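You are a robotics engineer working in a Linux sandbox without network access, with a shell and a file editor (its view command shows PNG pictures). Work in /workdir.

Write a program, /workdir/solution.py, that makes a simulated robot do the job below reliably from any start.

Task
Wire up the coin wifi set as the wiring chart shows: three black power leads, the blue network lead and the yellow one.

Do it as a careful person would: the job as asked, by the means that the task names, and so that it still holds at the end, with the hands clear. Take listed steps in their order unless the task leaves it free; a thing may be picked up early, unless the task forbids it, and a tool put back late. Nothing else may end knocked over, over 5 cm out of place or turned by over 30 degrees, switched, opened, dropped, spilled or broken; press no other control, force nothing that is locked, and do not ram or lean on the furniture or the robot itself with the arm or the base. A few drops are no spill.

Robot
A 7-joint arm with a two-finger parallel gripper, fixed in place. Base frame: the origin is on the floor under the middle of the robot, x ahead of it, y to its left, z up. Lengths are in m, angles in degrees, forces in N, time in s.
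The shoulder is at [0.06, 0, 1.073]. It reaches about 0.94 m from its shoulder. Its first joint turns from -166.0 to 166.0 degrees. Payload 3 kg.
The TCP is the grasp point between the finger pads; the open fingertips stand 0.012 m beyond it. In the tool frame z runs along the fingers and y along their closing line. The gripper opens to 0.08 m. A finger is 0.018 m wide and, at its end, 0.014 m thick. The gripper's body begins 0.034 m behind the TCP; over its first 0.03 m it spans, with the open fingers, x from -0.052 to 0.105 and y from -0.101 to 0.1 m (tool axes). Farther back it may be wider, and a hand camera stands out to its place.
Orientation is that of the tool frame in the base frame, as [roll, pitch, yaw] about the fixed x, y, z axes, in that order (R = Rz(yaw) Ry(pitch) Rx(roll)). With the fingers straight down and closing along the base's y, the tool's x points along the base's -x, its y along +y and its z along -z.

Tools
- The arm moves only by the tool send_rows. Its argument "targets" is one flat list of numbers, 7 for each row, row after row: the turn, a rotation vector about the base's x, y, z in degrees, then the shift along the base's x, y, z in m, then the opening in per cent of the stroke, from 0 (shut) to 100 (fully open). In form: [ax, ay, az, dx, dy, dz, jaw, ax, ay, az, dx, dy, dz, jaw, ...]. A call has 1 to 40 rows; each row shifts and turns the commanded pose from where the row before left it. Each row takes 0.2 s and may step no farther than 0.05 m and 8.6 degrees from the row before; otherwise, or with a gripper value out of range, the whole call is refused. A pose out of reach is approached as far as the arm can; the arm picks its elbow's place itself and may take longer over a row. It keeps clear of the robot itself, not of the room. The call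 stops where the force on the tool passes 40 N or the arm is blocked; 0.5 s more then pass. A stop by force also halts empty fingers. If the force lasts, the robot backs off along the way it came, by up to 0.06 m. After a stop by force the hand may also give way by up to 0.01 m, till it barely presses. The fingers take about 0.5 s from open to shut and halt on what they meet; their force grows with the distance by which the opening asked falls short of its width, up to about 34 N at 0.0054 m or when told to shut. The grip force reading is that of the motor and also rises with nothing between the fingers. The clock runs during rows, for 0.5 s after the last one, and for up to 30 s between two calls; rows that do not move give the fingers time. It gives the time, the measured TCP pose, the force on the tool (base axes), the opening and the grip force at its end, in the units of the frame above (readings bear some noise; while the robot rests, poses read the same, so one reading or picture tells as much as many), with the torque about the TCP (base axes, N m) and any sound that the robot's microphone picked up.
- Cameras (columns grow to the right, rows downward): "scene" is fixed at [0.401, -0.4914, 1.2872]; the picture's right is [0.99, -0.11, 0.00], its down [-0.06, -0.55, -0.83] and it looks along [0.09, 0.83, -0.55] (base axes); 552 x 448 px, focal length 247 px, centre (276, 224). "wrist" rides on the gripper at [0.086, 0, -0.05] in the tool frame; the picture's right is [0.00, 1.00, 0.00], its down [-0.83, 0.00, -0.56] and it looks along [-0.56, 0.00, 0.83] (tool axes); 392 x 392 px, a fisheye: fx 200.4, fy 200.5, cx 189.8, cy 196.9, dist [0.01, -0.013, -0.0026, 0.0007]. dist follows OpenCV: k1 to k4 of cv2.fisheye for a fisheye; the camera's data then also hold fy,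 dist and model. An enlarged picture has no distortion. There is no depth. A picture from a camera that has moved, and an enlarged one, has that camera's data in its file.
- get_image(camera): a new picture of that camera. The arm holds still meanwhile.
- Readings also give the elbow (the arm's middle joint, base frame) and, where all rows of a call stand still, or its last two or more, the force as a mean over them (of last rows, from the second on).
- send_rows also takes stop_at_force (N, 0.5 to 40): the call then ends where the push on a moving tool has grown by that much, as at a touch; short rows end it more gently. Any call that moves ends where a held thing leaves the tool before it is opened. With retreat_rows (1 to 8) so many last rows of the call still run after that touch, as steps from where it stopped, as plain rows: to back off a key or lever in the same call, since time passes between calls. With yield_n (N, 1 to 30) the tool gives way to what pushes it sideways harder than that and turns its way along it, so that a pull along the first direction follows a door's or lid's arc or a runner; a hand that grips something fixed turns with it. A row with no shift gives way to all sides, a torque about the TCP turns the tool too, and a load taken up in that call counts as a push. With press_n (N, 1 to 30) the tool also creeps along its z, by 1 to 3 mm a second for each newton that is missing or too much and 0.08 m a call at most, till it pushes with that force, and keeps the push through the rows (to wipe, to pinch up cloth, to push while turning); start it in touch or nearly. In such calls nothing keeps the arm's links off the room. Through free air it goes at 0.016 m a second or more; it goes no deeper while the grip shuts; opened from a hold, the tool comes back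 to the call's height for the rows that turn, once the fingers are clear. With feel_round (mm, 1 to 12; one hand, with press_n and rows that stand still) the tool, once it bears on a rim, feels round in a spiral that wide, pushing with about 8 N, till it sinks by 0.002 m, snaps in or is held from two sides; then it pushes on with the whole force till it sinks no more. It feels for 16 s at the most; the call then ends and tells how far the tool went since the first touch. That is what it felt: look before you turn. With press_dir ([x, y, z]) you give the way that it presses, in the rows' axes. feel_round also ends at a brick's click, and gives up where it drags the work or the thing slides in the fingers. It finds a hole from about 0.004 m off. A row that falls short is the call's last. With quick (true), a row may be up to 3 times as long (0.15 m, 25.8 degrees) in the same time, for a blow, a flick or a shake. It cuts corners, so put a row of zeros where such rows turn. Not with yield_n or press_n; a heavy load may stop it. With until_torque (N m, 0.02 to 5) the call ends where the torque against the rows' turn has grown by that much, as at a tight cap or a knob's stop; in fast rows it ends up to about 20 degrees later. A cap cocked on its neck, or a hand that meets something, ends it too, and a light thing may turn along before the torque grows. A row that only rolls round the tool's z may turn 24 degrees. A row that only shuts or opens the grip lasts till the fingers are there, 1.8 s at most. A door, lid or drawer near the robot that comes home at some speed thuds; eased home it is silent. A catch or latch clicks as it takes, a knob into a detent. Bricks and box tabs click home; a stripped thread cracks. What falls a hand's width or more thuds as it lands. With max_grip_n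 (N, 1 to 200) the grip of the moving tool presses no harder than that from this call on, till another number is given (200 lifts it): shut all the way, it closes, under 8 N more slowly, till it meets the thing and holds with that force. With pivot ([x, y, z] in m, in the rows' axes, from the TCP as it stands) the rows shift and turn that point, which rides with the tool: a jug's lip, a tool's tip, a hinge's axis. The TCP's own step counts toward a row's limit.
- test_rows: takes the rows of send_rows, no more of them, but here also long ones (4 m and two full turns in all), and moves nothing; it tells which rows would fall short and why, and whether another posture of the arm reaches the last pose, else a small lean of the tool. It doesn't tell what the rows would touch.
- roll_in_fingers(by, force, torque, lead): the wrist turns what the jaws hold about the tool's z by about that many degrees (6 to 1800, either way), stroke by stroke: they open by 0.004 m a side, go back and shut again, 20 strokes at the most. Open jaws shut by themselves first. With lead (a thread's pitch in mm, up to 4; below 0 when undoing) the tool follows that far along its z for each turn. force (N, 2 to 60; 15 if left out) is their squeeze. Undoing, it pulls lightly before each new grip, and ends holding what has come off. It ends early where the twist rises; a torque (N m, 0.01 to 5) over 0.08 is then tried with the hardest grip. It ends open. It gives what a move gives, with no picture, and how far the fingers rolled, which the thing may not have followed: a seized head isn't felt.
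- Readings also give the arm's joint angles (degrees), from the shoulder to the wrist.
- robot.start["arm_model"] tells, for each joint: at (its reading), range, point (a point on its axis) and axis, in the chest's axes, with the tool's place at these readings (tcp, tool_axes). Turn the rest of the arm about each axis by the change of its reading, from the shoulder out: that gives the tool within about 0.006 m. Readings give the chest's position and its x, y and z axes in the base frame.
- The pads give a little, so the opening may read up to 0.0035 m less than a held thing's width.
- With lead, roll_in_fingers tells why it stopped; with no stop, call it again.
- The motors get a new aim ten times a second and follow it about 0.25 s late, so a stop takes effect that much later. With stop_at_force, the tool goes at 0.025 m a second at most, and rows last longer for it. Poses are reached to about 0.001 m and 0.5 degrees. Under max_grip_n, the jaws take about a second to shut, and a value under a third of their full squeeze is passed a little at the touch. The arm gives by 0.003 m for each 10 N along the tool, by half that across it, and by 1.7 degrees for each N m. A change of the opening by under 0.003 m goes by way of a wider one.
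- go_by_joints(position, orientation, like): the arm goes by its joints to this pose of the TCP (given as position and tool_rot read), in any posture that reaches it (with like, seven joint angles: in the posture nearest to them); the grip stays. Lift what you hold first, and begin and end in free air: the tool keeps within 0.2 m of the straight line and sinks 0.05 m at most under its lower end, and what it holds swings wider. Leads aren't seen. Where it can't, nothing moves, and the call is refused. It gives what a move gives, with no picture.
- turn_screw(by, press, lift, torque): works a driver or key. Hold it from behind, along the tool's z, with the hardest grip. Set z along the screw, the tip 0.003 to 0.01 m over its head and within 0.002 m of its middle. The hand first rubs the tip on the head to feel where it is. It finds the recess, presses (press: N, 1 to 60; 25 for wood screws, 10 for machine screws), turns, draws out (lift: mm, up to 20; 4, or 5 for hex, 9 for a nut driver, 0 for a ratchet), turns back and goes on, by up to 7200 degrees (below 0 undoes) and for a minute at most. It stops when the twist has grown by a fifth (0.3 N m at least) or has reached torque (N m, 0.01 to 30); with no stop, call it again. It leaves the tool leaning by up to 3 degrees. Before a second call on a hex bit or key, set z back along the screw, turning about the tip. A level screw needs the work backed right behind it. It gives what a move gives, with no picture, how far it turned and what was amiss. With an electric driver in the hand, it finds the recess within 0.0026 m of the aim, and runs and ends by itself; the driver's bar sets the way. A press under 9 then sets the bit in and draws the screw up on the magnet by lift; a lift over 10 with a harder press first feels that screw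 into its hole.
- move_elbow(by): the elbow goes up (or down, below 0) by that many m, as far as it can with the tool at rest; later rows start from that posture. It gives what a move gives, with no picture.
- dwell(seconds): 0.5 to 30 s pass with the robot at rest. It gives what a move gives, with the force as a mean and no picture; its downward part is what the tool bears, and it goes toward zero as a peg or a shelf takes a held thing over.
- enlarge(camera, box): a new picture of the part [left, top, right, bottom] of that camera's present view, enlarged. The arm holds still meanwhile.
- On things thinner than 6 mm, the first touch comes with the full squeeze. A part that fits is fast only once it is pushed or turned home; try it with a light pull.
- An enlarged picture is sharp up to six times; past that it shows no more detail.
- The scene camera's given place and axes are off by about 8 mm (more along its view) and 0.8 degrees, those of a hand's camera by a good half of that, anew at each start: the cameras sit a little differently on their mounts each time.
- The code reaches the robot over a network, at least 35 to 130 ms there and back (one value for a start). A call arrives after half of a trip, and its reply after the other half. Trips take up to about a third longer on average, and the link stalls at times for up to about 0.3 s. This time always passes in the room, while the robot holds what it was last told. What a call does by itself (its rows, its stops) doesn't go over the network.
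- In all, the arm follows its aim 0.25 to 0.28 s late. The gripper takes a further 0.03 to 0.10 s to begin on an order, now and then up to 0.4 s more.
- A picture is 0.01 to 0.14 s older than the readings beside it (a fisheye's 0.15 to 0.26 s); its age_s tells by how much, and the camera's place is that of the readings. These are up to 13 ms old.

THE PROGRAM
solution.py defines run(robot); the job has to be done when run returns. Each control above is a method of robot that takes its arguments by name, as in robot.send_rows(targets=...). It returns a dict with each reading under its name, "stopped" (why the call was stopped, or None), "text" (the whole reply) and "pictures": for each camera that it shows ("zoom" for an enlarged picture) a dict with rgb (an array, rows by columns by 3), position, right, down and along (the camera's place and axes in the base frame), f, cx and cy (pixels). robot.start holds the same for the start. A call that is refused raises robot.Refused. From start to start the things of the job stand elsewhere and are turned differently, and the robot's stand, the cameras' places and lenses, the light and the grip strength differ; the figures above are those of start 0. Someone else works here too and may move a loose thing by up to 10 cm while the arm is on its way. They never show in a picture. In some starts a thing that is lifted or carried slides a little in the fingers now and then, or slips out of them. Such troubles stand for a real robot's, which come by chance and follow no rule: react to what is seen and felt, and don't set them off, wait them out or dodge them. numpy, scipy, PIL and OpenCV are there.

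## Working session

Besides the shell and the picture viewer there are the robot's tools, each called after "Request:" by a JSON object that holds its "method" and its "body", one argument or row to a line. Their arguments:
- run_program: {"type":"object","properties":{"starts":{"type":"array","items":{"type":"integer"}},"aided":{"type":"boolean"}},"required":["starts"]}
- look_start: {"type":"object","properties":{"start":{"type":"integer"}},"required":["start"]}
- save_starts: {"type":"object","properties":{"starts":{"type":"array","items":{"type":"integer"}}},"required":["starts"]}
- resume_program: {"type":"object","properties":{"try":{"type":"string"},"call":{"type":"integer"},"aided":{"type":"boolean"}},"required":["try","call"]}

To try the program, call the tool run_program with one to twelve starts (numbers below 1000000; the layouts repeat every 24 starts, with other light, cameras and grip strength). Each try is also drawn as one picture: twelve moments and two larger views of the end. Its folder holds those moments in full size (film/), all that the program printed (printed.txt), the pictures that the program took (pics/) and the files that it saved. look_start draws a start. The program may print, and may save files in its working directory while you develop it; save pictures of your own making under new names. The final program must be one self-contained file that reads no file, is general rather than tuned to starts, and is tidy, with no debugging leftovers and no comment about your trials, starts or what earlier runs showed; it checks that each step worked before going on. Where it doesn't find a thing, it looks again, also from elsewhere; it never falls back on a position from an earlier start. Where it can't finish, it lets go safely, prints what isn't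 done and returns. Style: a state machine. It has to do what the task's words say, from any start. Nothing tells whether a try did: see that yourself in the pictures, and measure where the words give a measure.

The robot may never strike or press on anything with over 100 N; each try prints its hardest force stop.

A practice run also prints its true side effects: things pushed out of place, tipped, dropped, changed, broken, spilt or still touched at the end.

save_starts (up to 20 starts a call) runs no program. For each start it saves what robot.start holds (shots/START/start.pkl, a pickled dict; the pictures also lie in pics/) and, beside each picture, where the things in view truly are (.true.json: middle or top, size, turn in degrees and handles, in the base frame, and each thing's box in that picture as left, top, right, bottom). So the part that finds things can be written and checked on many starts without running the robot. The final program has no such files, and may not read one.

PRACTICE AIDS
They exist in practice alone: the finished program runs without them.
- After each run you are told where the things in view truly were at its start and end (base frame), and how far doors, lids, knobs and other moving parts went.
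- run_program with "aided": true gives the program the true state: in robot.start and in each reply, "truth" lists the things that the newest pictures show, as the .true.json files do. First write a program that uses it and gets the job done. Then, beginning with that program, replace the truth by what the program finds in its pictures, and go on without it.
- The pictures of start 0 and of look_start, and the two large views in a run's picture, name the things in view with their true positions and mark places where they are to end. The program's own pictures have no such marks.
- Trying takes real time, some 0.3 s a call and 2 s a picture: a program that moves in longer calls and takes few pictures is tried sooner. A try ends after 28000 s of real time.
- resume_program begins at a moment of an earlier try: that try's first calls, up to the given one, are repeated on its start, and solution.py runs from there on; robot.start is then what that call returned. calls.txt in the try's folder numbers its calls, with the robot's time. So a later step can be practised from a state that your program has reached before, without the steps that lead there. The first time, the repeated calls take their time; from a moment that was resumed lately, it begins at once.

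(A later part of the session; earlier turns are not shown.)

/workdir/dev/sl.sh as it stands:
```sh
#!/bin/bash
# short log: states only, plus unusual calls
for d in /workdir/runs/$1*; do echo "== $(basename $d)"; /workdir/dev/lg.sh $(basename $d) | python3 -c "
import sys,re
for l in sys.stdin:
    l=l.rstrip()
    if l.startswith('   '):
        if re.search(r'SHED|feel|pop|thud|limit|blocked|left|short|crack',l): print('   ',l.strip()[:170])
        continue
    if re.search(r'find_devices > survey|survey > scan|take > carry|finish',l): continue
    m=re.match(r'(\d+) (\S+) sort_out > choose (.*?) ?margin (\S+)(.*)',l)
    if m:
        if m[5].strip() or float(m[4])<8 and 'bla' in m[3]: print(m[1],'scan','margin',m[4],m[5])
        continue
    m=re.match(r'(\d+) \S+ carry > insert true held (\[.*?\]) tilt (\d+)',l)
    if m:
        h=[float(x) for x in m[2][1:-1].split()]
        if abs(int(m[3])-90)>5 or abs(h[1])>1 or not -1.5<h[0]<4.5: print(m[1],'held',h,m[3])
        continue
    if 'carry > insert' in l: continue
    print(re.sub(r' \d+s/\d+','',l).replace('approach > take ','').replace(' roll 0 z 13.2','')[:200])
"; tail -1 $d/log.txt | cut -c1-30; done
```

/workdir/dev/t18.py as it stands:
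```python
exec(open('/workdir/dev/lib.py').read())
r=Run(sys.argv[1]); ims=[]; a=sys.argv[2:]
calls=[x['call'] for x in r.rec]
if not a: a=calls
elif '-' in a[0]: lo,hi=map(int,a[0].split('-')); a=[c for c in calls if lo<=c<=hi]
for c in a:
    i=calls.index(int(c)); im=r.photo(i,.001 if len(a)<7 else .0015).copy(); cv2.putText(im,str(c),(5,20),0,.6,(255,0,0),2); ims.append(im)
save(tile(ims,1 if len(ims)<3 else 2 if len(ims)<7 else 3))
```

```bash
cd /workdir && cat src/g_plan.py; cat dev/p_run.py
```

```text
# ---------------------------------------------------------------- room for the hand

# What stands on the table, as x0, x1, y0, y1 and height in the row frame.
FIXTURES = np.array([
    [0.0, 0.10, 0.355, 0.485, 0.0555], [0.065, 0.10, 0.355, 0.485, 0.18],        # modem and its rods
    [0.0, 0.09, 0.145, 0.305, 0.0555],                                           # hub
    [0.0, 0.17, -0.095, 0.095, 0.0555], [0.06, 0.17, -0.095, 0.095, 0.28],       # timer and its tower
    [0.0, 0.10, -0.265, -0.145, 0.0555], [0.04, 0.09, -0.235, -0.175, 0.28],     # aerial and its mast
    [0.11, 0.50, -0.50, 0.80, 0.30],                                             # chart
])


def box_skin(x0, x1, y0, y1, z0, z1, step=0.012):
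    ticks = [np.linspace(a, b, 2 + int((b - a) / step)) for a, b in ((x0, x1), (y0, y1), (z0, z1))]
    points = np.stack(np.meshgrid(*ticks), -1).reshape(-1, 3)
    return points[((points == points.min(0)) | (points == points.max(0))).any(1)]


HAND = np.vstack([box_skin(-0.022, 0.022, -0.101, 0.101, -0.05, -0.034),
                  box_skin(-0.033, 0.033, -0.101, 0.101, -0.10, -0.05, 0.02),
                  box_skin(-0.052, -0.03, -0.04, 0.04, -0.11, -0.052, 0.02),
                  box_skin(0.03, 0.108, -0.03, 0.03, -0.11, -0.041, 0.02),
                  box_skin(-0.05, 0.05, -0.05, 0.05, -0.30, -0.10, 0.03)])
TIP_Z = 0.0122      # the fingertips in the tool frame


def fingertips(inner, outer):
    """Points on the ends of both fingers, from inner to outer away from the hand's middle."""
    x, y = np.meshgrid(np.linspace(-0.009, 0.009, 10), np.linspace(inner, outer, 2 + int((outer - inner) / 0.0015)))
    return np.vstack([np.c_[x.ravel(), side * y.ravel(), np.full(x.size, TIP_Z)] for side in (-1, 1)])


class Room:
    """How low the hand may go over the devices and the plugs in them."""

    def __init__(self, plugged):
        plugs = [[-0.040, 0, plug.p[1] - 0.007, plug.p[1] + 0.007, SOCKET_Z + 0.007] for plug in plugged]
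        self.plugged = list(plugged)
        self.boxes = np.vstack([FIXTURES, *plugs]) + [-0.003, 0.003, -0.003, 0.003, 0.001]

    def lowest(self, xy, angles, opening):
        """The least height of the TCP at xy."""
        y = opening / 2 + np.array([[0, 0.007, 0.014], [0, 0.012, 0.024]])
        fingers = [[x, side * b, z] for x in (-0.0095, 0, 0.0095) for side in (-1, 1)
                   for z, row in zip((TIP_Z, -0.012), y) for b in row]
        points = np.vstack([HAND, fingers]) @ hand_axes(*angles).T + [xy[0], xy[1], 0]
        floor = -points[:len(HAND), 2].min() + 0.015
        x, y, z = points[points[:, 0] > -0.045].T[..., None]
        x0, x1, y0, y1, top = self.boxes.T
        return np.max((top - z) * ((x > x0) & (x < x1) & (y > y0) & (y < y1)), initial=floor)

    def free(self, stops, opening):
        """Whether the straight ways between the stops keep clear."""
        for (p, a), (q, b) in zip(stops, stops[1:]):
            n = int(max(np.linalg.norm((q - p)[:2]) / 0.008, abs(b - a).max() / 4))
            for t in np.linspace(0, 1, n + 2)[1:-1] if n else ():
                at = p + t * (q - p)
                if at[2] < self.lowest(at, a + t * (b - a), opening) + 0.006:
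                    return False
        return True

    def route(self, start, goal, opening, height, arch):
        """Stops from start to goal: straight if that is clear, else by way of the open table."""
        (p, a), (q, b) = ((np.array(place, float), np.array(angles, float)) for place, angles in (start, goal))
        for x, z in itertools.product((1.0, -0.09, -0.14), (height, 0.11, 0.2)):
            over_p, over_q = (np.r_[s[:2], max(s[2], z)] for s in (p, q))
            out_p, out_q = (np.r_[min(s[0], x), s[1:]] for s in (over_p, over_q))
            rise = min(0.35 * np.linalg.norm(out_q - out_p), arch) * UP
            bow = [(out_p + t * (out_q - out_p) + rise, a + t * (b - a)) for t in (0.25, 0.75) if arch]
            stops = [(p, a), (over_p, a), (out_p, a), *bow, (out_q, b), (over_q, b), (q, b)]
            if self.free(stops, opening):
                break
        return [s for before, s in zip(stops, stops[1:]) if not all(map(np.allclose, before, s))] or [(q, b)]


# ---------------------------------------------------------------- choosing a grasp

DEEPEST = {"power": 0.0118, "net": 0.0140}      # how far past the TCP a plug's middle may lie and still hold
WEDGE_COST = {"power": 8.0, "net": 1.5}         # for a cable between a finger and the plug
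REMEDY_COST = 4.2                               # a grasp more doubtful than this is worse than clearing the way first
PINCH_COST = {"power": REMEDY_COST, "net": 7.5}     # a network plug that dangles may land on its side
GRIP_BACK = 0.002                               # the TCP goes this far behind the plug's middle


def relief(sheet, target, plugs):
    """Heights of what lies on the table round the target."""
    def paint(layer, xy, value):
        k = np.round((xy - sheet.lo) / sheet.res).astype(np.int32)
        cv2.fillConvexPoly(layer, cv2.convexHull(k[:, ::-1].copy()), value)

    known, tall, disc = np.zeros(sheet.shape, np.uint8), np.zeros(sheet.shape, np.float32), sheet.disc
    for plug in plugs:
        for part in plug.parts():
            paint(known, sheet.flat(part), 1)
            if plug is not target and plug.p[2] < 0.015:
                paint(tall, part[:, :2], float(part[:, 2].max()))
    rest = (sheet.thing > 0.6) & (cv2.dilate(known, disc(0.003)) == 0)
    cables = cv2.morphologyEx(rest.view(np.uint8), cv2.MORPH_OPEN, disc(0.002))
    blots = ndimage.label(cables & (cv2.dilate(sheet.ink["blue"], disc(0.001)) < 0.4))[0]
    cables &= np.isin(blots, np.r_[0, blots[sheet.by_blue < 0.5]])
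    heaps = cv2.morphologyEx(cables, cv2.MORPH_OPEN, disc(0.011))
    return cv2.dilate(np.maximum(tall, 0.0042 * cables + 0.007 * heaps).astype(np.float32), disc(0.002))


def highest(sheet, heights, xy, points):
    """The least height of the TCP at xy that keeps these points of the fingers off the things below."""
    return float((sheet.at(heights, (xy[:2] + points[:, :2])[None])[0].clip(0.0012) + 0.0002 - points[:, 2]).max())


def occupied(sheet, heights, xy, points):
    return sheet.at(heights, (xy[:2] + points[:, :2])[None]).max() > 0.003


def lies_across(sheet, heights, plug, start, end):
    """Whether a cable comes up from both sides to this stretch of the plug's axis."""
    u, v = np.meshgrid(np.arange(start, end, 0.001), HALF_WIDTH[plug.kind] + np.array([0.002, 0.0035]))
    sides = (plug.p[:2] + np.dstack([u, side * v]) @ turn(UP, plug.yaw)[:2, :2].T for side in (-1, 1))
    return all(sheet.at(heights, side).max() > 0.003 for side in sides)


class Grasp:
    """A pose at which the fingers shut; the cost tells how doubtful that is, and top how high up they would still hold."""

    def __init__(self, cost, p, angles, opening, backwards=False, top=0.0):
        self.cost, self.p, self.angles, self.opening = cost, p, np.array(angles, float), opening
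        self.backwards, self.top = backwards, max(top, p[2] + 0.0018)


def plan_grasp(sheet, heights, room, arm, plug, pitch):
    """The safest grasp of a plug with the hand leaning back so far, or None."""
    half, best = HALF_WIDTH[plug.kind], None
    rolls = (0, 4, -4, 8, -8, 12, -12) + ((17, -17) if plug.kind == "net" else ())
    covered = lies_across(sheet, heights, plug, -0.012, 0.024)
    for flip, roll, play, shift in itertools.product((0,) if pitch else (0, 180), rolls, (0.004, 0.0025), (0, 0.003, -0.004)):
        cost = 8 * covered + flip / 45 + abs(roll) / 6 + 0.7 * (play < 0.003) + 60 * abs(shift)
        cost += arm.strain(plug.p, plug.yaw + flip)
        if best and cost >= best.cost:
            continue
        angles, opening = (plug.yaw + flip, pitch, roll), 2 * (half + play)
        R = hand_axes(*angles)
        p = plug.p + (shift - GRIP_BACK) * heading(plug.yaw) - 0.010 * R[:, 2]
        tips, top = fingertips(opening / 2, opening / 2 + 0.0135) @ R.T, plug.p[2] - DEEPEST[plug.kind] * R[2, 2]
        z = highest(sheet, heights, p, tips)
        if z <= top:
            z = max(z, room.lowest(p, angles, opening))
        if z <= top and arm.reaches(np.r_[p[:2], z], angles):
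            cost += 400 * (z - 0.0135) + 1.0 * occupied(sheet, heights, p, tips)
            cost += WEDGE_COST[plug.kind] * occupied(sheet, heights, p, fingertips(half + 0.002, opening / 2) @ R.T)
            if not best or cost < best.cost:
                best = Grasp(cost, np.r_[p[:2], z], angles, opening, flip > 0, top - 0.0005)
    return best


def pinch_at(sheet, heights, room, arm, colour, xy, yaw):
    """A grasp of the cable at xy, where it runs along yaw towards its plug; None if the fingers have no room."""
    along = xy + np.linspace(-0.009, 0.009, 7)[:, None] * heading(yaw)[:2]
    if sheet.at(sheet.ink[colour], along[None]).min() < 0.5 or xy[0] < TABLE_EDGE + 0.012:
        return None
    if any(np.linalg.norm(xy - plug.rear()[:2] + [0.02, 0]) < 0.03 for plug in room.plugged):
        return None
    if occupied(sheet, heights, xy, fingertips(0.006, 0.022) @ hand_axes(yaw).T):
        return None
    flips = [flip for flip in (0, 180) if room.lowest(xy, (yaw + flip, 0, 0), 0.014) < TIP_Z]
    if not flips or not arm.reaches(np.r_[xy, TIP_Z], (yaw, 0, 0)):
        return None
    flip = min(flips, key=lambda flip: abs(wrap(yaw + flip - arm.wrist_middle(xy))))
    return Grasp(PINCH_COST[KIND[colour]], np.r_[xy, TIP_Z + 0.0006], (yaw + flip, 0, 0), 0.014, backwards=flip > 0)


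def fit_cable(sheet, colour, xy, yaw):
    """The nearest place and yaw at which a cable runs through about xy."""
    along = np.linspace(-0.012, 0.012, 13)[:, None, None] * [1, 0] + np.linspace(-0.002, 0.002, 5)[:, None] * [0, 1]
    guesses = [(xy + side * heading(yaw + 90)[:2], yaw + swing)
               for side in np.arange(-0.01, 0.0101, 0.0005) for swing in range(-21, 22, 3)]
    fit = np.array([sheet.at(sheet.ink[colour], p + along @ turn(UP, a)[:2, :2].T).mean() for p, a in guesses])
    best = np.average([np.r_[p, a] for p, a in guesses], axis=0, weights=np.maximum(fit - fit.max() + 0.03, 0))
    return best[:2], best[2]


# ---------------------------------------------------------------- where leads come to lie

class Leg:
    """Half of a lead, which lies folded in the middle, as it will run from a socket; the pull is how far the fold moves."""

    def __init__(self, ends, socket):
        self.fold, self.stub = fold(ends), stub(socket)
        self.pull = max(np.linalg.norm(self.fold - self.stub) - CABLE_LENGTH[ends[0].colour] / 2 + 0.045, 0)
        self.line = np.vstack([np.linspace(self.stub + [0.06, 0], self.stub, 8),
                               np.linspace(self.stub, self.fold + self.pull * unit(self.stub - self.fold), 30)])

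    def covers(self, plug, cable=0.0):
        """From 0 to 1: how surely the leg comes to lie on a plug, or on that much of its cable."""
        return ramp(cKDTree(self.line).query(plug.axis(cable, 0)[:, :2])[0].min(), 0.045, 0.015)

    def swing(self, plug):
        return abs(wrap(bearing(plug.p[:2] - self.fold) - bearing(self.stub - self.fold)))


def stub(socket):
    """Where the cable from a socket comes down to the table."""
    return np.array([-0.08, SOCKETS[socket][1]])


def fold(ends):
    """About where a lead doubles back, going by its loose plugs."""
    return np.mean([(plug.rear() - (CABLE_LENGTH[plug.colour] / 2 - 0.017) * heading(plug.yaw))[:2] for plug in ends], axis=0)


def plan_landing(sheet, heights, plug, pivot, radius, margin, tethers, others, shunned):
    """The plug as it would lie on a free place nearby, its cable swung about the pivot and kept off the other plugs.

    The margin is kept from the table's edge, and each tether is a point with the plug's least and greatest distance from it.
    The score is the lower, the more awkward the place.
    """
    x, y = np.meshgrid(np.arange(-0.27, -0.105, 0.01), np.arange(-0.31, 0.58, 0.01))
    spots = np.c_[x.ravel(), y.ravel()]

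    def distance(p):
        return np.linalg.norm(spots - p[:2], axis=1)

    body = spots + np.linspace(-0.025, 0.025, 5)[:, None, None] * unit(spots - pivot)
    space = cv2.distanceTransform(((heights < 0.001) & (sheet.seen > 0)).view(np.uint8), cv2.DIST_L2, 3) * sheet.res
    cost = 100 * np.maximum(0.035 - sheet.at(space, body).min(0), 0)
    cost += 50 * np.maximum(np.maximum(spots[:, 0] + 0.13, TABLE_EDGE + margin - spots[:, 0]), 0)
    cost += 3 * distance(plug.p) + 100 * np.maximum(0.04 - distance(plug.p), 0) + 12 * abs(distance(pivot) - radius)
    cost += 3 * (1 - unit(spots - pivot) @ unit(plug.p[:2] - pivot)) * (1 if plug.kind == "net" else 0.4)
    for point, least, most in tethers:
        cost += 100 * abs(distance(point) - distance(point).clip(least, most))
    for other in others:
        cost += 1.5 * ramp(np.linalg.norm(np.linspace(pivot, spots, 20) - other.p[:2], axis=2).min(0), 0.035, 0.015)
    if len(shunned):
        cost += 2 * ramp(cKDTree(shunned).query(spots)[0], 0.06, 0.02)
    spot = spots[cost.argmin()]
    return Plug(plug.colour, np.r_[spot, PLUG_Z], bearing(spot - pivot), -cost.min())


import pickle, time, traceback
import ctypes
_c = ctypes.CDLL('libc.so.6'); _c.mallopt(-3, 32 << 20); _c.mallopt(-1, 1 << 30); cv2.setNumThreads(1)
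LOG = open('log.txt', 'w')
np.set_printoptions(precision=1, suppress=True, linewidth=170)
def log(*a): print(*a, file=LOG, flush=True)
def mm(p): return np.round(np.asarray(p) * 1000, 1)
def pl(p): return p and f"{p.colour[:3]}({p.p[0]*1000:.0f},{p.p[1]*1000:.0f},{p.yaw:.0f}|{p.score:.2f})"
LAID = []; _pl = plan_landing
def plan_landing(*a): LAID.append(_pl(*a)); return LAID[-1]
class Spy:
    def __init__(self, robot):
        self.r, self.n, self.pics, self.start, self.Refused, self.truth, self.job = robot, 0, 0, robot.start, robot.Refused, robot.start.get('truth'), None
    def __getattr__(self, name):
        def call(**k):
            before = self.job and np.array(self.job.arm.reply['position']); out = getattr(self.r, name)(**k); self.n += 1
            if name == 'test_rows': log('      ', 'TEST', 'every row is in reach' in out)
            elif name in ('get_image', 'enlarge'):
                self.pics += 1
                if name == 'get_image': self.truth = out.get('truth')
            elif self.job and name == 'send_rows' and not out.get('stopped') and 'press_n' not in k and np.linalg.norm(before + np.reshape(k['targets'], (-1, 7))[:, 3:6].sum(0) - out['position']) > .008:
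                log('      ', self.n, 'short', mm(self.job.arm.frame.local(out['position'])), out['tool_rot'], out['joint angles'], out['text'][:200].replace('\n', ' '))
            elif self.job and (out.get('stopped') or out.get('heard') or len(k) > 1):
                f = self.job.arm.frame
                log('      ', self.n, name[:4], {a: b for a, b in k.items() if a not in ('targets', 'press_dir')}, mm(f.local(out['position'])), 'F', np.array(out['contact_force']) @ f.R, out['finger_gap'], str(out.get('stopped') or '')[:90], out.get('heard', ''))
            return out
        return call
_shed = Job.shed
def shed(job): _shed(job); log('      SHED', mm(job.arm.p), job.arm.angles)
Job.shed = shed
def run(robot):
    spy = Spy(robot); job = spy.job = Job(spy); arm = job.arm; state = job.find_devices; rec = []; t0 = time.time()
    if 'resume' in globals(): state = resume(job) or state
    while state:
        name = state.__name__
        try: state = state()
        except Exception: log(traceback.format_exc()); print('CRASH', name); break
        f = arm.frame; T = [t for t in spy.truth or [] if 'plug' in t['name']]
        note = ''
        if name == 'survey': note = f'{f.o.tolist()} {f.yaw} {arm.mount.tolist()}'
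        if name == 'sort_out':
            note = ' '.join(map(pl, job.loose)) + f' | in {list(job.plugged)} margin {np.sort(job.pairing.cost)[1]:.1f}'
            if T:
                def near(p): return min(range(len(T)), key=lambda i: np.linalg.norm(f.local(T[i]['centre']) - p.p))
                bad = [pl(p) for p in job.loose if np.linalg.norm(f.local(T[near(p)]['centre']) - p.p) > .008]
                if bad: note += f' FALSE {bad}'
                if len(T) == 10 and any(p.colour == 'black' for p in job.loose):
                    if any(a and b and near(a) ^ 1 != near(b) for a, b in job.pairing.pairs()): note += ' MISPAIRED'
                side = [mm(f.local(t['centre'])[:2]).tolist() for t in T if 'net' in t['name'] and t['tilt'] > 86 and t['foot_top_z'][1] - t['foot_top_z'][0] > .0145 and t['centre'][2] < .75]
                if side: note += f' SIDE {side}'
                odd = [(mm(f.local(t['centre'])).tolist(), t['tilt']) for t in T if not -.002 < f.local(t['centre'])[2] < .009 and f.local(t['centre'])[0] < -.016]
                if odd: note += f' RAISED {odd}'
            if len(job.loose) + len(job.plugged) < 10: note += ' MISSING'
            rec.append(dict(pics=spy.pics, call=spy.n, truth=spy.truth, o=f.o, yaw=f.yaw, mount=arm.mount, plugged={s: p.colour for s, p in job.plugged.items()}))
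            pickle.dump(rec, open('rec.pkl', 'wb'))
        if name in ('make_way', 'approach'):
            g = job.step.grasp; note = f'{pl(job.step.plug)} -> {job.step.socket} cost {g.cost:.1f} {"BACK" * g.backwards} {f'PITCH {g.angles[1]:.0f} ' * int(g.angles[1] > 0)}roll {g.angles[2]:.0f} z {g.p[2]*1000:.1f}'
        if name == 'pinch': g = job.step.grasp; note = f'{pl(job.step.plug)} s {np.linalg.norm(job.step.line - g.p[:2], axis=1).argmin() * 3 - 48} at {mm(g.p[:2])} gap {arm.gap}'
        if name in ('straighten',): note = f'at {mm(arm.p)} {arm.angles}'
        if name == 'hoist': note = f'landing {pl(job.step.landing)}'
        if name in ('shift', 'lay_down'): note = f'to {pl(LAID[-1]) if LAID else None} at {mm(arm.p[:2])}'
        if name == 'scan' and job.doubtful: note = str(job.doubtful)
        if name == 'take': note = f'gap {arm.gap} held {None if job.held is None else mm(job.held)}'
        if name == 'carry' and state == job.insert and T:
            w = arm.look(); arm.zoom(w, arm.p + box_edges(-.032, .032, -.01, .01, 0.006, .012) @ arm.R.T)
            T = [t for t in spy.truth if 'plug' in t['name']]
            t = min(T, key=lambda t: np.linalg.norm(f.local(t['centre']) - arm.p)); note = f"true held {mm(f.local(t['centre']) - arm.p)} tilt {t['tilt']} pic {spy.pics} j {arm.reply['joint angles']}"
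        if name == 'sort_out' and len(rec) > 10 and len(rec[-11]['plugged']) >= len(job.plugged): print('STUCK'); state = None
        if (name, state and state.__name__) not in (('choose', 'make_way'), ('scan', 'sort_out'), ('choose', 'pinch'), ('choose', 'brush')): log(spy.n, f"{arm.reply['clock']:.0f}s/{time.time()-t0:.0f}", name, '>', state and state.__name__, note)
    print('plugged', len(job.plugged), 'tries', list(job.tries.values()))
```

```bash
cd /workdir && sed -n 283,322p src/h_job.py; python3 dev/t18.py 032_start34 400-580
```

```text
        self.doubtful = list(self.plugged) if pops > len(bare) else bare
        return self.check_socket if self.doubtful else self.sort_out

    def sort_out(self):
        """Find the loose plugs, and which of the black ones belong together."""
        self.loose = []
        for colour, wires in CHART.items():
            taken = [plug for plug in self.plugged.values() if plug.colour == colour]
            if len(taken) < 2 * len(wires):
                self.loose += find_plugs(self.sheet, colour, 2 * len(wires) - len(taken), taken)
        if any(map(self.empty, CHART["black"])):
            self.pairing.update(self.sheet, self.plugs())
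        return self.choose

    # ------------------------------------------------ deciding

    def choose(self):
        """Go on with the first colour that is open; only if a second look brings no way to do so, turn to a later one."""
        colours = [c for c, wires in CHART.items() if any(self.empty(w) and self.tries[w] < TRIES for w in wires)]
        for colour in colours if self.idle_looks else colours[:1]:
            steps = [(step.cost - self.urgency(pair), step, wire)
                     for pair, wire in self.share_out(colour) for step in self.steps(pair, wire)]
            if steps:
                _, self.step, wire = min(steps, key=lambda option: option[0])
                self.tries[wire], self.idle_looks = self.tries[wire] + 1, 0
                return self.step.state
        self.idle_looks += 1
        return self.scan if colours and self.idle_looks < len(LOOKOUTS) else self.finish

    def urgency(self, pair):
        """A lead that may slide off the table comes first; then one that is begun, so that leads don't get woven together."""
        return 5 * max((peril(plug) for plug in pair if plug in self.loose), default=0) + 3 * any(
            plug in self.plugged.values() for plug in pair)

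    def share_out(self, colour):
        """Give each lead of a colour the two sockets that it reaches with the least dragging."""
        def misfit(pair, wire):
            inside = {socket for socket, plug in self.plugged.items() if plug in pair}
            ends = [plug for plug in pair if plug in self.loose]
            if inside or not ends:
```

View /workdir/v/a.png

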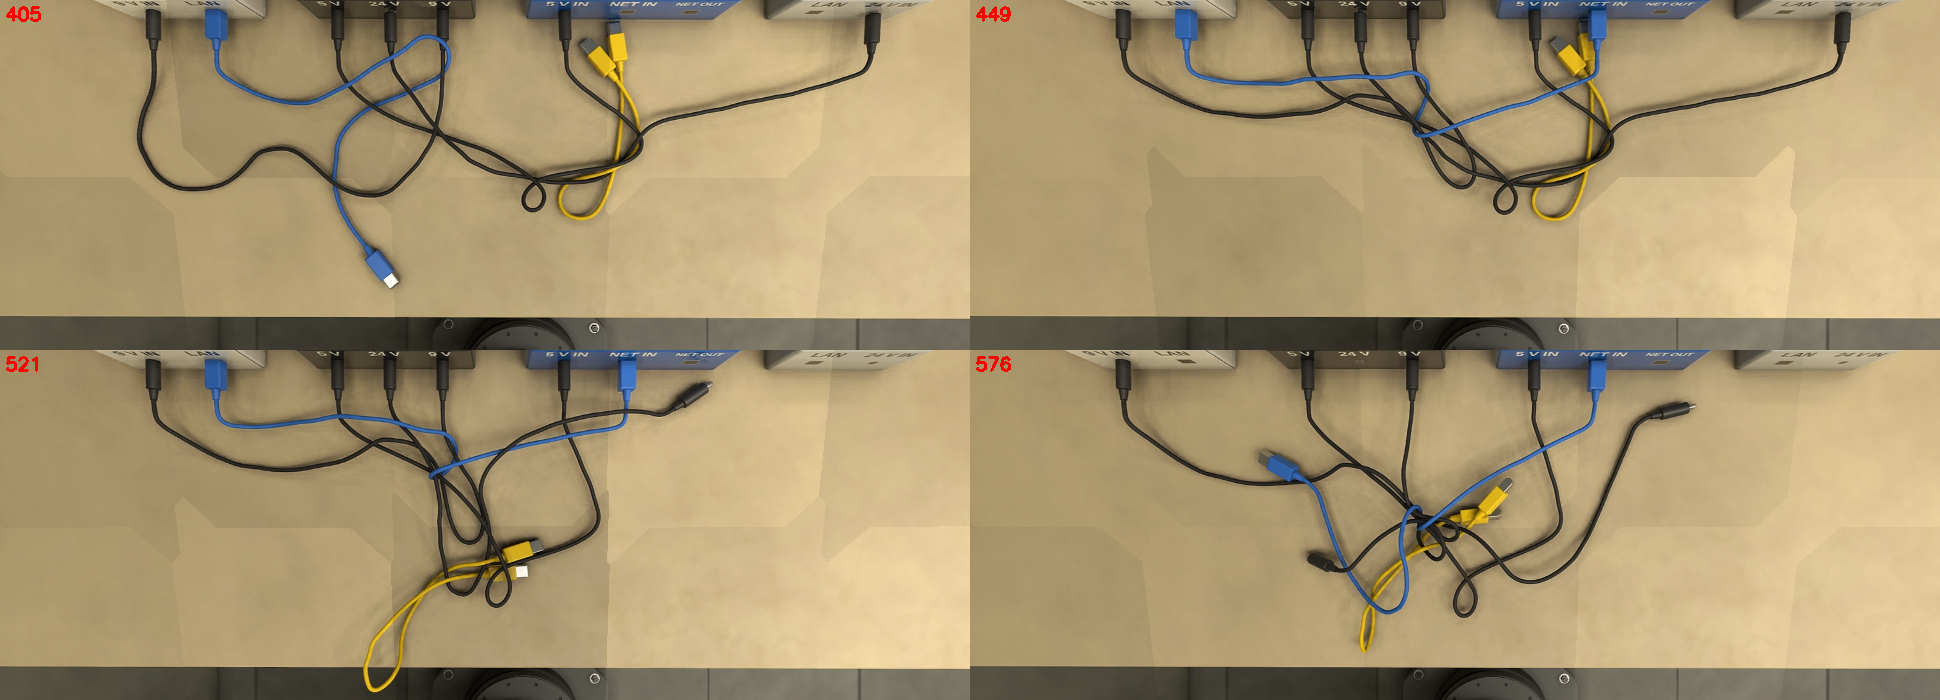

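```bash
cd /workdir && python3 dev/t18.py 032_start34 0-370; cp v/a.png v/b.png; python3 dev/t18.py 032_start37 300-720
```

```text
(no output)
```

View /workdir/v/b.png

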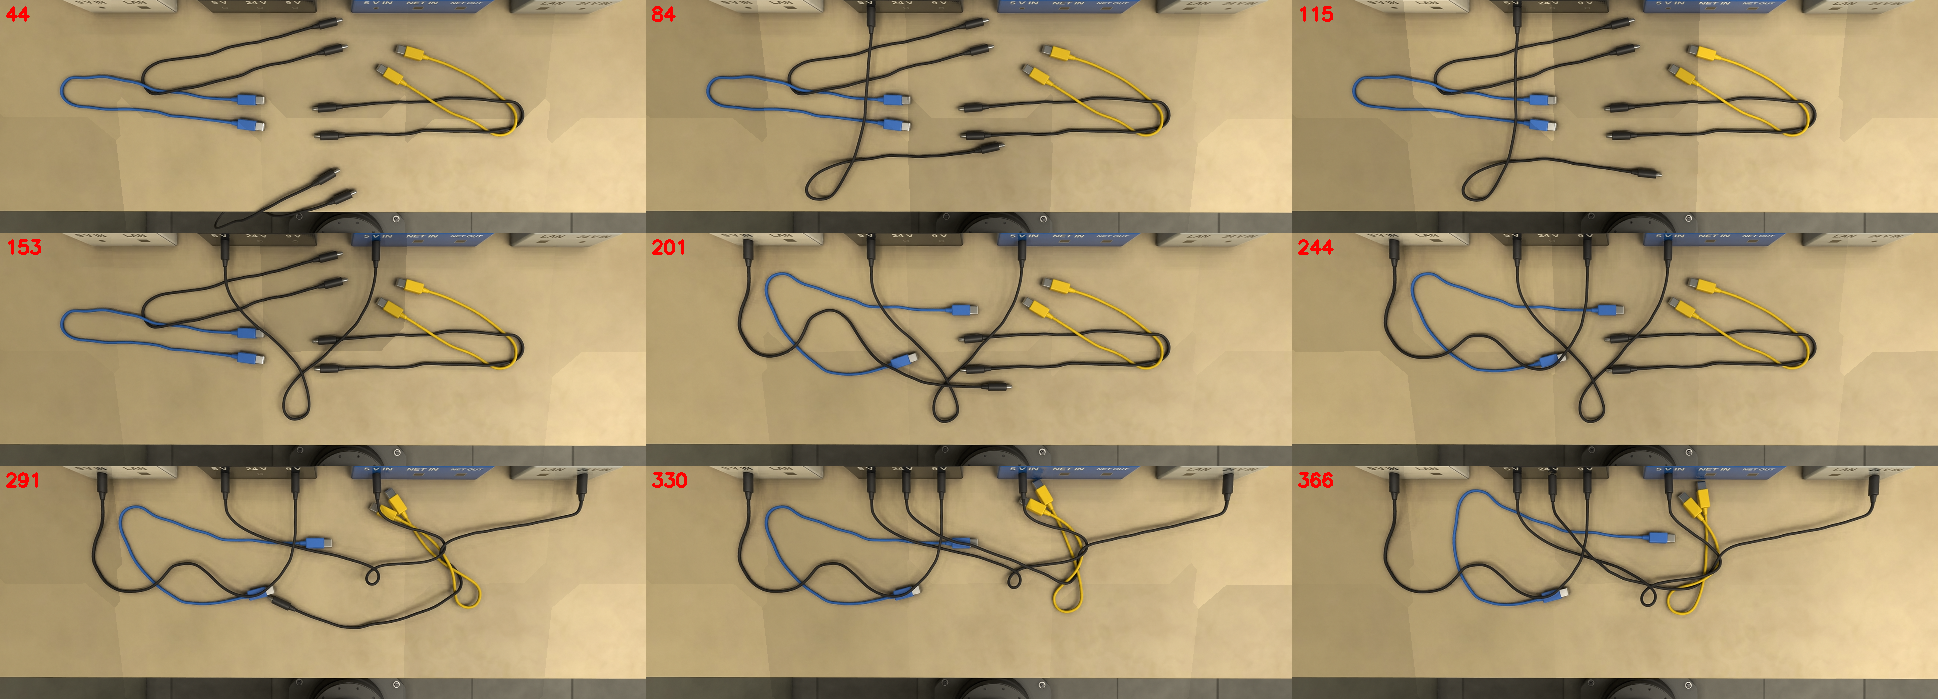

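View /workdir/v/a.png

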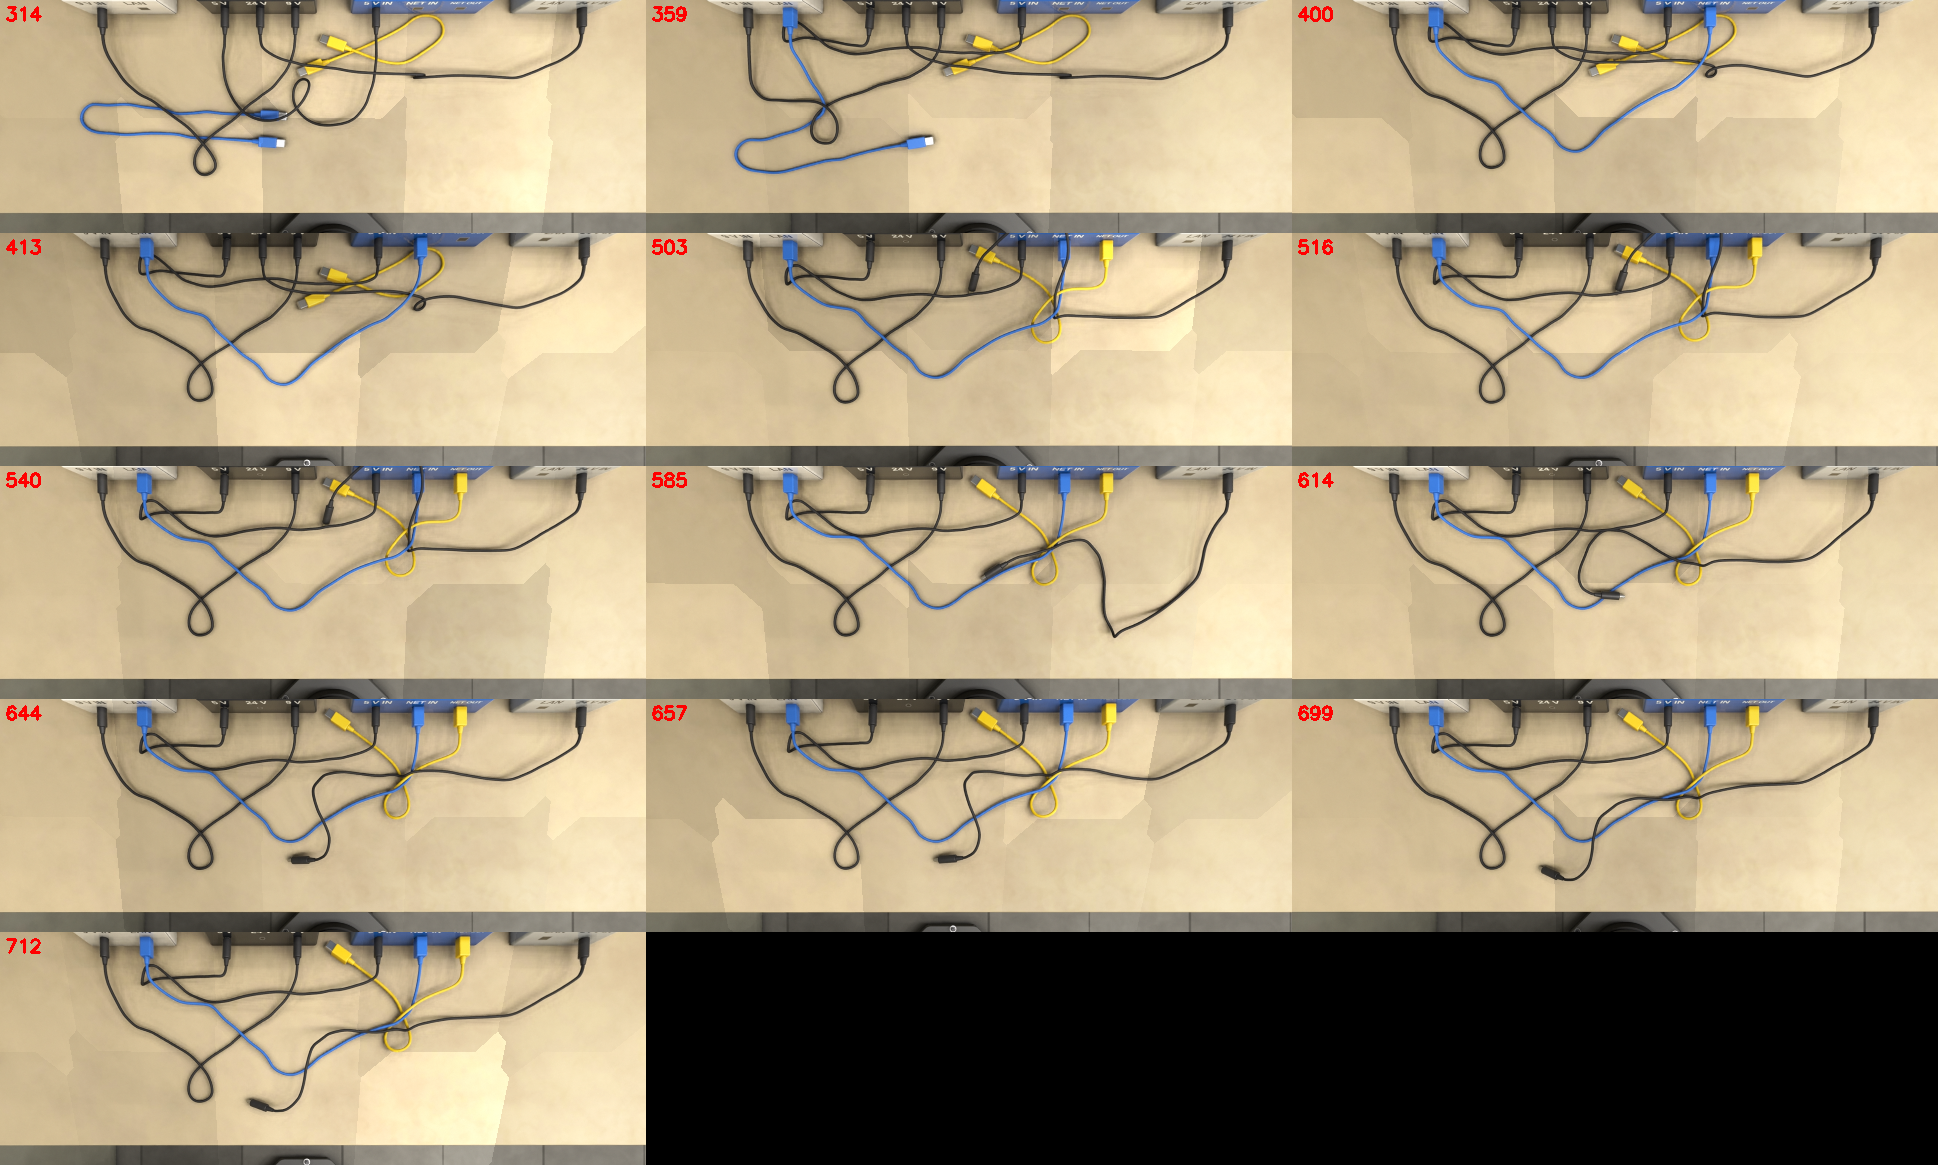

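```bash
cd /workdir && dev/sl.sh 032_start36 | cut -c1-150; cat src/c_arm.py
```

```text
== 032_start36
48 bla(-278,150,-76|0.50) -> modem 9 V cost 0.3  PITCH 5 roll 0 z 14.3
89 bla(-71,154,-77|0.63) -> hub 5 V cost 2.1  roll 4 z 17.2
99 take > hoist gap 0.0105 held [  1.7   0.  -11.3]
107 hoist > carry landing bla(-130,-190,-89|-2.48)
    119 send {press: 18, feel: 4} [-15.  280.4  46.1] F [ 0.5 -0.1 -0.8] 0.0001 stopped in row 10: the held thing left the tool; the commanded pose is
119 insert > withdraw
120 withdraw > lay_down
123 lay_down > scan to bla(-130,-310,-88|-5.13) at [-49.8 281.1]
136 scan margin 17.8  RAISED [([-16.9, 276.0, 23.9], 93)] MISSING
140 bla(-229,162,-87|0.51) -> hub 9 V cost 0.1  roll 0 z 13.6
175 scan margin 17.8  RAISED [([-16.9, 276.0, 23.9], 93)] MISSING
185 pinch > shift bla(-145,-94,-82|0.54) s 18 at [-152.7  -51.1] gap 0.0035
191 shift > scan to bla(-130,-190,-86|-2.40) at [-131.8 -148.6]
204 scan margin 16.6  FALSE ['bla(-13,282,-1|0.35)'] RAISED [([-16.9, 276.0, 23.9], 93)]
208 bla(-128,-191,-87|0.50) -> hub 5 V cost 0.0  roll 0 z 13.6
    SHED [-130.  -188.9  120.8] [-86.9   0.3  -0.1]
223 take > hoist gap 0.0106 held [ 2.3  0.  -7.2]
227 hoist > lay_down landing bla(-130,-230,-89|-3.07)
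233 lay_down > scan to bla(-200,-220,-101|-1.00) at [-200.5 -219.7]
247 scan margin 14.4  RAISED [([-19.0, 272.4, 25.9], 88)] MISSING
251 bla(-171,80,77|0.48) -> aerial 24 V cost 0.0  roll 0 z 13.6
287 scan margin 16.0  RAISED [([-19.0, 272.4, 25.9], 89)] MISSING
291 bla(-211,83,79|0.48) -> hub 24 V cost 0.0  roll 0 z 13.6
326 scan margin 14.4  RAISED [([-18.3, 273.1, 24.9], 89)] MISSING
326 choose > scan
339 scan margin 14.4  FALSE ['bla(-9,276,7|0.46)'] RAISED [([-18.3, 273.1, 24.9], 89)] MISSING
343 pinch > choose bla(-68,-240,0|0.00) s 72 at [-104.2 -151.4] gap 0.0142
347 pinch > choose bla(-9,276,7|0.46) s 168 at [-111.6  133.9] gap 0.0142
357 pinch > shift bla(-9,276,7|0.46) s 225 at [-131.8   81. ] gap 0.0035
362 shift > scan to bla(-230,240,107|-1.79) at [-141.5   57.1]
375 scan margin 14.4  RAISED [([-18.3, 273.1, 24.9], 89)] MISSING
375 choose > scan
388 scan margin 14.4  FALSE ['bla(-8,276,7|0.50)'] RAISED [([-18.3, 273.1, 24.9], 89)] MISSING
392 pinch > choose bla(-8,276,7|0.50) s 138 at [-109.   167.1] gap 0.0142
401 pinch > shift bla(-8,276,7|0.50) s 252 at [-130.2   61.7] gap 0.0035
406 shift > scan to bla(-230,240,105|-1.91) at [-138.2   51. ]
419 scan margin 20.0  FALSE ['bla(-14,279,7|0.36)'] RAISED [([-18.3, 273.1, 24.9], 89)] MISSING
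430 pinch > shift bla(-14,279,7|0.36) s 273 at [-142.4   43.1] gap 0.0033
435 shift > scan to bla(-230,240,106|-1.88) at [-152.    32.7]
448 scan margin 20.0  RAISED [([-18.3, 273.1, 24.9], 89)] MISSING
448 choose > scan
461 scan margin 20.0  FALSE ['bla(-8,276,7|0.51)'] RAISED [([-18.3, 273.1, 24.9], 89)] MISSING
473 pinch > shift bla(-88,-219,0|0.00) s 27 at [-106.6 -171.5] gap 0.0038
478 shift > scan to bla(-130,-230,-77|-0.19) at [-111.9 -157.8]
491 scan margin 20.0  RAISED [([-18.3, 273.1, 24.9], 89)] MISSING
491 choose > scan
504 scan margin 20.0  RAISED [([-18.3, 273.1, 24.9], 89)] MISSING
508 blu(-136,208,-78|0.97) -> modem LAN cost 0.2  roll 0 z 13.6
    SHED [-134.5  207.7  119.8] [-77.5  -0.2  -0. ]
547 scan margin 20.0  FALSE ['bla(-14,279,7|0.35)'] RAISED [([-18.3, 273.1, 24.9], 89)] MISSING
559 pinch > shift bla(-14,279,7|0.35) s 288 at [-158.5   30.8] gap 0.0034
564 shift > scan to bla(-220,330,101|-2.30) at [-168.8   20.4]
577 scan margin 24.3  FALSE ['bla(-14,279,7|0.35)'] RAISED [([-18.3, 273.1, 24.9], 89)] MISSING
589 pinch > shift bla(-14,279,7|0.35) s 312 at [-174.8   14.8] gap 0.0036
594 shift > scan to bla(-140,240,93|-2.28) at [-186.1    3.2]
607 scan margin 24.3  RAISED [([-18.3, 273.1, 24.9], 89), ([-16.9, 223.6, 24.9], 89)] MISSING
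607 choose > scan
620 scan margin 24.3  FALSE ['bla(-9,276,7|0.47)'] RAISED [([-18.3, 273.1, 24.9], 89), ([-16.9, 223.6, 24.9], 89)] MISSING
632 pinch > shift bla(-84,-218,0|0.00) s 177 at [-172.5  -39.3] gap 0.0038
637 shift > scan to bla(-240,-200,-113|-0.93) at [-187.2  -25.5]
650 scan margin 24.3  RAISED [([-18.3, 273.1, 24.9], 89), ([-16.9, 223.6, 24.9], 89)] MISSING
650 choose > scan
663 scan margin 24.3  FALSE ['bla(-9,276,7|0.48)'] RAISED [([-18.3, 273.1, 24.9], 89), ([-16.9, 223.6, 24.9], 89)] MISSING
674 pinch > shift bla(-85,-213,0|0.00) s 45 at [-109.3 -148.8] gap 0.0035
679 shift > scan to bla(-130,-230,-76|-0.18) at [-115.  -135.1]
692 scan margin 24.3  RAISED [([-18.3, 273.1, 24.9], 89), ([-16.9, 223.6, 24.9], 89), ([-16.2, -231.0, 24.9], 91)] MISSING
692 choose > scan
705 scan margin 24.3  RAISED [([-18.3, 273.1, 24.9], 89), ([-16.9, 223.6, 24.9], 89), ([-16.2, -231.0, 24.9], 91)] MISSING
709 blu(-170,181,-54|0.97) -> timer NET IN cost 0.0  roll 0 z 13.6
744 scan margin 24.3  FALSE ['bla(-15,279,6|0.37)'] RAISED [([-18.3, 273.1, 24.9], 89), ([-16.9, 223.6, 24.9], 89), ([-16.2, -231.0, 24.9], 91)] MISSI
756 pinch > shift bla(-15,279,6|0.37) s 342 at [-187.1  -13. ] gap 0.0036
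761 shift > scan to bla(-190,400,98|-1.12) at [-184.1  -34.7]
774 scan margin 24.3  FALSE ['bla(-14,279,7|0.35)'] RAISED [([-18.3, 273.1, 24.9], 89), ([-16.9, 223.6, 24.9], 89)] MISSING
786 pinch > shift bla(-14,279,7|0.35) s 123 at [-106.9  181.4] gap 0.0035
793 shift > scan to bla(-190,400,94|-1.60) at [-182.5  252.7]
806 scan margin 24.3  RAISED [([-155.5, -16.8, 9.9], 67), ([-17.6, 224.3, 24.9], 89)] MISSING
806 choose > scan
820 scan margin 24.3  RAISED [([-155.5, -16.8, 9.9], 67), ([-17.6, 224.3, 24.9], 89)] MISSING
824 bla(-213,386,79|0.42) -> hub 5 V cost 0.0  roll 0 z 13.6
832 take > hoist gap 0.0111 held [ 1.7  0.  -8. ]
839 hoist > carry landing bla(-160,-180,-93|-0.82)
848 held [2.3, -0.1, -7.4] 84
867 scan margin 24.3  RAISED [([-17.6, 224.3, 24.9], 89)]
871 yel(-50,52,73|0.98) -> None cost 2.7  roll -8 z 17.0
    SHED [-100.1   47.9  120. ] [73.7  0.3 -0.1]
886 take > lay_down gap 0.0144 held [  2.5   0.  -10.9]
891 lay_down > scan to yel(-240,-10,140|-1.68) at [-239.4   -9.3]
904 scan margin 24.3  RAISED [([-17.6, 224.3, 24.9], 89)]
908 bla(-199,-94,-39|0.43) -> timer 5 V cost 0.0  roll 0 z 13.6
    927 send {press: 18, feel: 4} [-14.8  60.4  34. ] F [-0.1  0.3  1.1] 0.011 stopped in row 10: sank  snap
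945 scan margin 24.3  RAISED [([-17.6, 224.3, 24.9], 89)]
949 yel(-113,128,73|0.90) -> timer NET OUT cost 3.7  roll 0 z 16.6
    SHED [-113.7  126.3  120.9] [73.4 -0.1  0.1]
    965 send {} [-75.6 -61.   58.9] F [-0.1  1.3 -0.7] 0.0142  pop
971 held [5.5, 0.6, -12.6] 90
    973 send {press: 18, feel: 4} [-17.  -59.   37.8] F [-1.9  0.4  0.6] 0.0142 stopped in row 10: sank  snap
991 scan > check_socket ['hub 24 V']
1001 check_socket > scan
1014 scan margin 19.5  SIDE [[-240.3, 3.0]] RAISED [([-74.2, 71.6, 9.9], 65), ([-16.2, -231.0, 24.9], 91)]
1018 bla(-74,70,129|0.61) -> hub 24 V cost 0.8  roll 0 z 15.5
    SHED [-99.   68.9 120. ] [129.4   0.4   0.3]
1041 held [3.8, -0.0, -4.7] 62
    1043 send {press: 18, feel: 4} [-21.3 225.1  40. ] F [-2.1  0.1 -0.8] 0.0113 stopped in row 10: sank
    1044 send {press: 18, feel: 7} [-18.1 223.9  46.9] F [-12.7  -2.    0.7] 0.0113
1044 insert > withdraw
1045 withdraw > lay_down
1051 lay_down > scan to bla(-210,90,145|-0.82) at [-210.1   87.3]
1071 bla(-208,87,158|0.54) -> hub 24 V cost 0.0  roll 0 z 13.6
1091 held [2.6, 0.4, -7.6] 81
    1093 send {press: 18, feel: 4} [-16.2 225.5  33.9] F [-0.6  0.1 -0.5] 0.0108 stopped in row 10: sank  snap
1116 yel(-240,1,-175|0.89) -> aerial LAN cost 0.0  roll 0 z 13.6
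1152 1495s/1856 finish > None 


# ---------------------------------------------------------------- the arm

CAMERA = np.array([0.086, 0.0, -0.05])      # in the tool frame
SHOULDER = np.array([0.06, 0.0, 1.073])
WRIST = 0.207, 0.088                        # from the TCP back along the fingers, and from there towards the shoulder
SPAN = 0.706                                # from the shoulder to the wrist, with the elbow still a little bent
STROKE = 0.08


class Arm:
    """Moves the hand to poses given as a place and (yaw, pitch, roll) in its frame, and takes pictures."""

    def __init__(self, robot):
        self.robot, self.mount, self.opening, self.heard = robot, np.zeros(6), STROKE, ""
        self.frame, self.angles = Frame(np.zeros(3), 0), np.zeros(3)
        self.note(robot.start)

    def note(self, reply):
        self.reply, self.gap, self.stopped = reply, reply["finger_gap"], reply.get("stopped")
        self.heard += str(reply.get("heard", ""))
        self.work_in(self.frame)

    def work_in(self, frame):
        self.frame, self.p = frame, frame.local(self.reply["position"])
        self.R = frame.R.T @ Rot.from_euler("xyz", self.reply["tool_rot"], degrees=True).as_matrix()
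        self.force = np.array(self.reply.get("mean force", self.reply["contact_force"])) @ frame.R
        yaw, roll, pitch = Rot.from_matrix(self.R @ np.diag([-1.0, 1.0, -1.0])).as_euler("ZXY", degrees=True)
        self.angles = np.array([self.angles[0] + wrap(yaw - self.angles[0]), -pitch, roll])

    def wrist_middle(self, p):
        """The yaw in the middle of those that the hand can take at p."""
        return bearing(self.frame.world([p[0], p[1], 0]) - SHOULDER) + 33 - self.frame.yaw

    def wrist_yaw(self, p, yaw):
        """The turn count of yaw that lies within the wrist's range at p."""
        return self.wrist_middle(p) + wrap(yaw - self.wrist_middle(p))

    def strain(self, p, yaw):
        """From 0 to 1: how near yaw is to the end of the wrist's range at p."""
        return ramp(abs(wrap(yaw - self.wrist_middle(p))), 150, 180)

    def reaches(self, p, angles, more=0.0):
        along = hand_axes(*angles)[:, 2]
        out = p - WRIST[0] * along - self.frame.local(SHOULDER)
        return np.linalg.norm(out - WRIST[1] * unit(out - (out @ along) * along)) < SPAN + more

    def relax(self):
        """Bring the elbow back up, in free air, if a far turn of the hand has swung it aside."""
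        if abs(self.reply["joint angles"][2]) > 20:
            way = bearing(self.frame.world(self.p) - SHOULDER)
            like = [way, 0, 0, 100, 0, 100, wrap(way - self.angles[0] - self.frame.yaw)]
            try:
                self.note(self.robot.go_by_joints(position=self.reply["position"], orientation=self.reply["tool_rot"], like=like))
            except self.robot.Refused:
                pass

    def rows(self, stops, step=0.035, spin=7.5):
        """Rows that lead through the stops, each a place and its angles, without ever stretching the arm out."""
        p, angles, out = self.p, self.angles, []
        for q, b in stops:
            q, b = np.array(q, float), angles if b is None else np.array(b, float)
            while not self.reaches(q, b, 0.009):
                q += 0.002 * unit(self.frame.local(SHOULDER) - q)
            n = int(np.ceil(max(np.linalg.norm(q - p) / step, np.linalg.norm(b - angles) / spin, 1)))
            axes = [hand_axes(*a) for a in np.linspace(angles, b, n + 1)]
            out += [np.r_[Rot.from_matrix(R1 @ R0.T).as_rotvec(degrees=True), (q - p) / n]
                    for R0, R1 in zip(axes, axes[1:])]
            p, angles = q, b
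        return out

    def targets(self, rows):
        rows = (np.reshape(rows, (-1, 2, 3)) @ self.frame.R.T).reshape(-1, 6)
        return np.c_[rows, np.full(len(rows), self.opening * 100 / STROKE)]

    def can_follow(self, stops):
        """Whether the joints allow this way from where the hand is."""
        return "would fall short" not in self.robot.test_rows(targets=self.targets(self.rows(stops, 0.1, 15)).ravel().tolist())

    def send(self, rows, **options):
        """Run rows; False if they were stopped or fell short."""
        rows = self.targets(rows)
        for k in range(0, len(rows), 20):
            aim = self.p + rows[k:k + 20, 3:6].sum(0) @ self.frame.R
            self.note(self.robot.send_rows(targets=rows[k:k + 20].ravel().tolist(), **options))
            if self.stopped or np.linalg.norm(aim - self.p) > 0.015:
                return False
        return True

    def move(self, p, angles=None, step=0.035, spin=7.5, **options):
        return self.send(self.rows([(p, angles)], step, spin), **options)

    def settle(self, p, angles, tolerance=0.0005):
        """Take out what is left of the error after a move."""
        for _ in range(4):
            if np.linalg.norm(p - self.p) < tolerance and abs(angles - self.angles).max() < 0.6:
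                break
            if not self.move(p, angles, step=0.004):
                return False
        return True

    def press(self, way, force, rows, **options):
        """Creep along way until the hand pushes with that force."""
        return self.send(np.zeros((rows, 6)), press_n=force, press_dir=(self.frame.R @ way).tolist(), **options)

    def grip(self, opening, force=200):
        self.opening = opening
        self.send(np.zeros((2, 6)), max_grip_n=force)

    def rest(self, seconds=0.5):
        self.note(self.robot.dwell(seconds=seconds))

    def look(self):
        self.rest()
        return View(self.robot.get_image(camera="wrist")["pictures"]["wrist"], self.mount)

    def zoom(self, wide, points):
        """An enlarged picture of the smallest square of the wide view that holds the points."""
        def window(rays):
            q = unit(rays).reshape(-1, 3) @ wide.R
            q = q[:, :2] / np.maximum(q[:, 2:], 0.2)
            return np.r_[(q.min(0) + q.max(0)) / 2, np.ptp(q, axis=0).max()]

        points, corners = self.frame.world(points), np.array([[-1, -1], [1, -1], [-1, 1], [1, 1]])
        wanted, middle = window(points - wide.p), wide.pixel(points).reshape(-1, 2).mean(0)
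        q = least_squares(lambda q: window(wide.ray(q[:2] + q[2] * corners)) - wanted, np.r_[middle, 15]).x
        size = np.array(wide.rgb.shape[1::-1])
        box = np.round(q[:2].clip(10, size - 10) + max(q[2], 10) * corners[[0, 3]]).clip(0, size)
        return View(self.robot.enlarge(camera="wrist", box=box.astype(int).ravel().tolist())["pictures"]["zoom"], self.mount)
```

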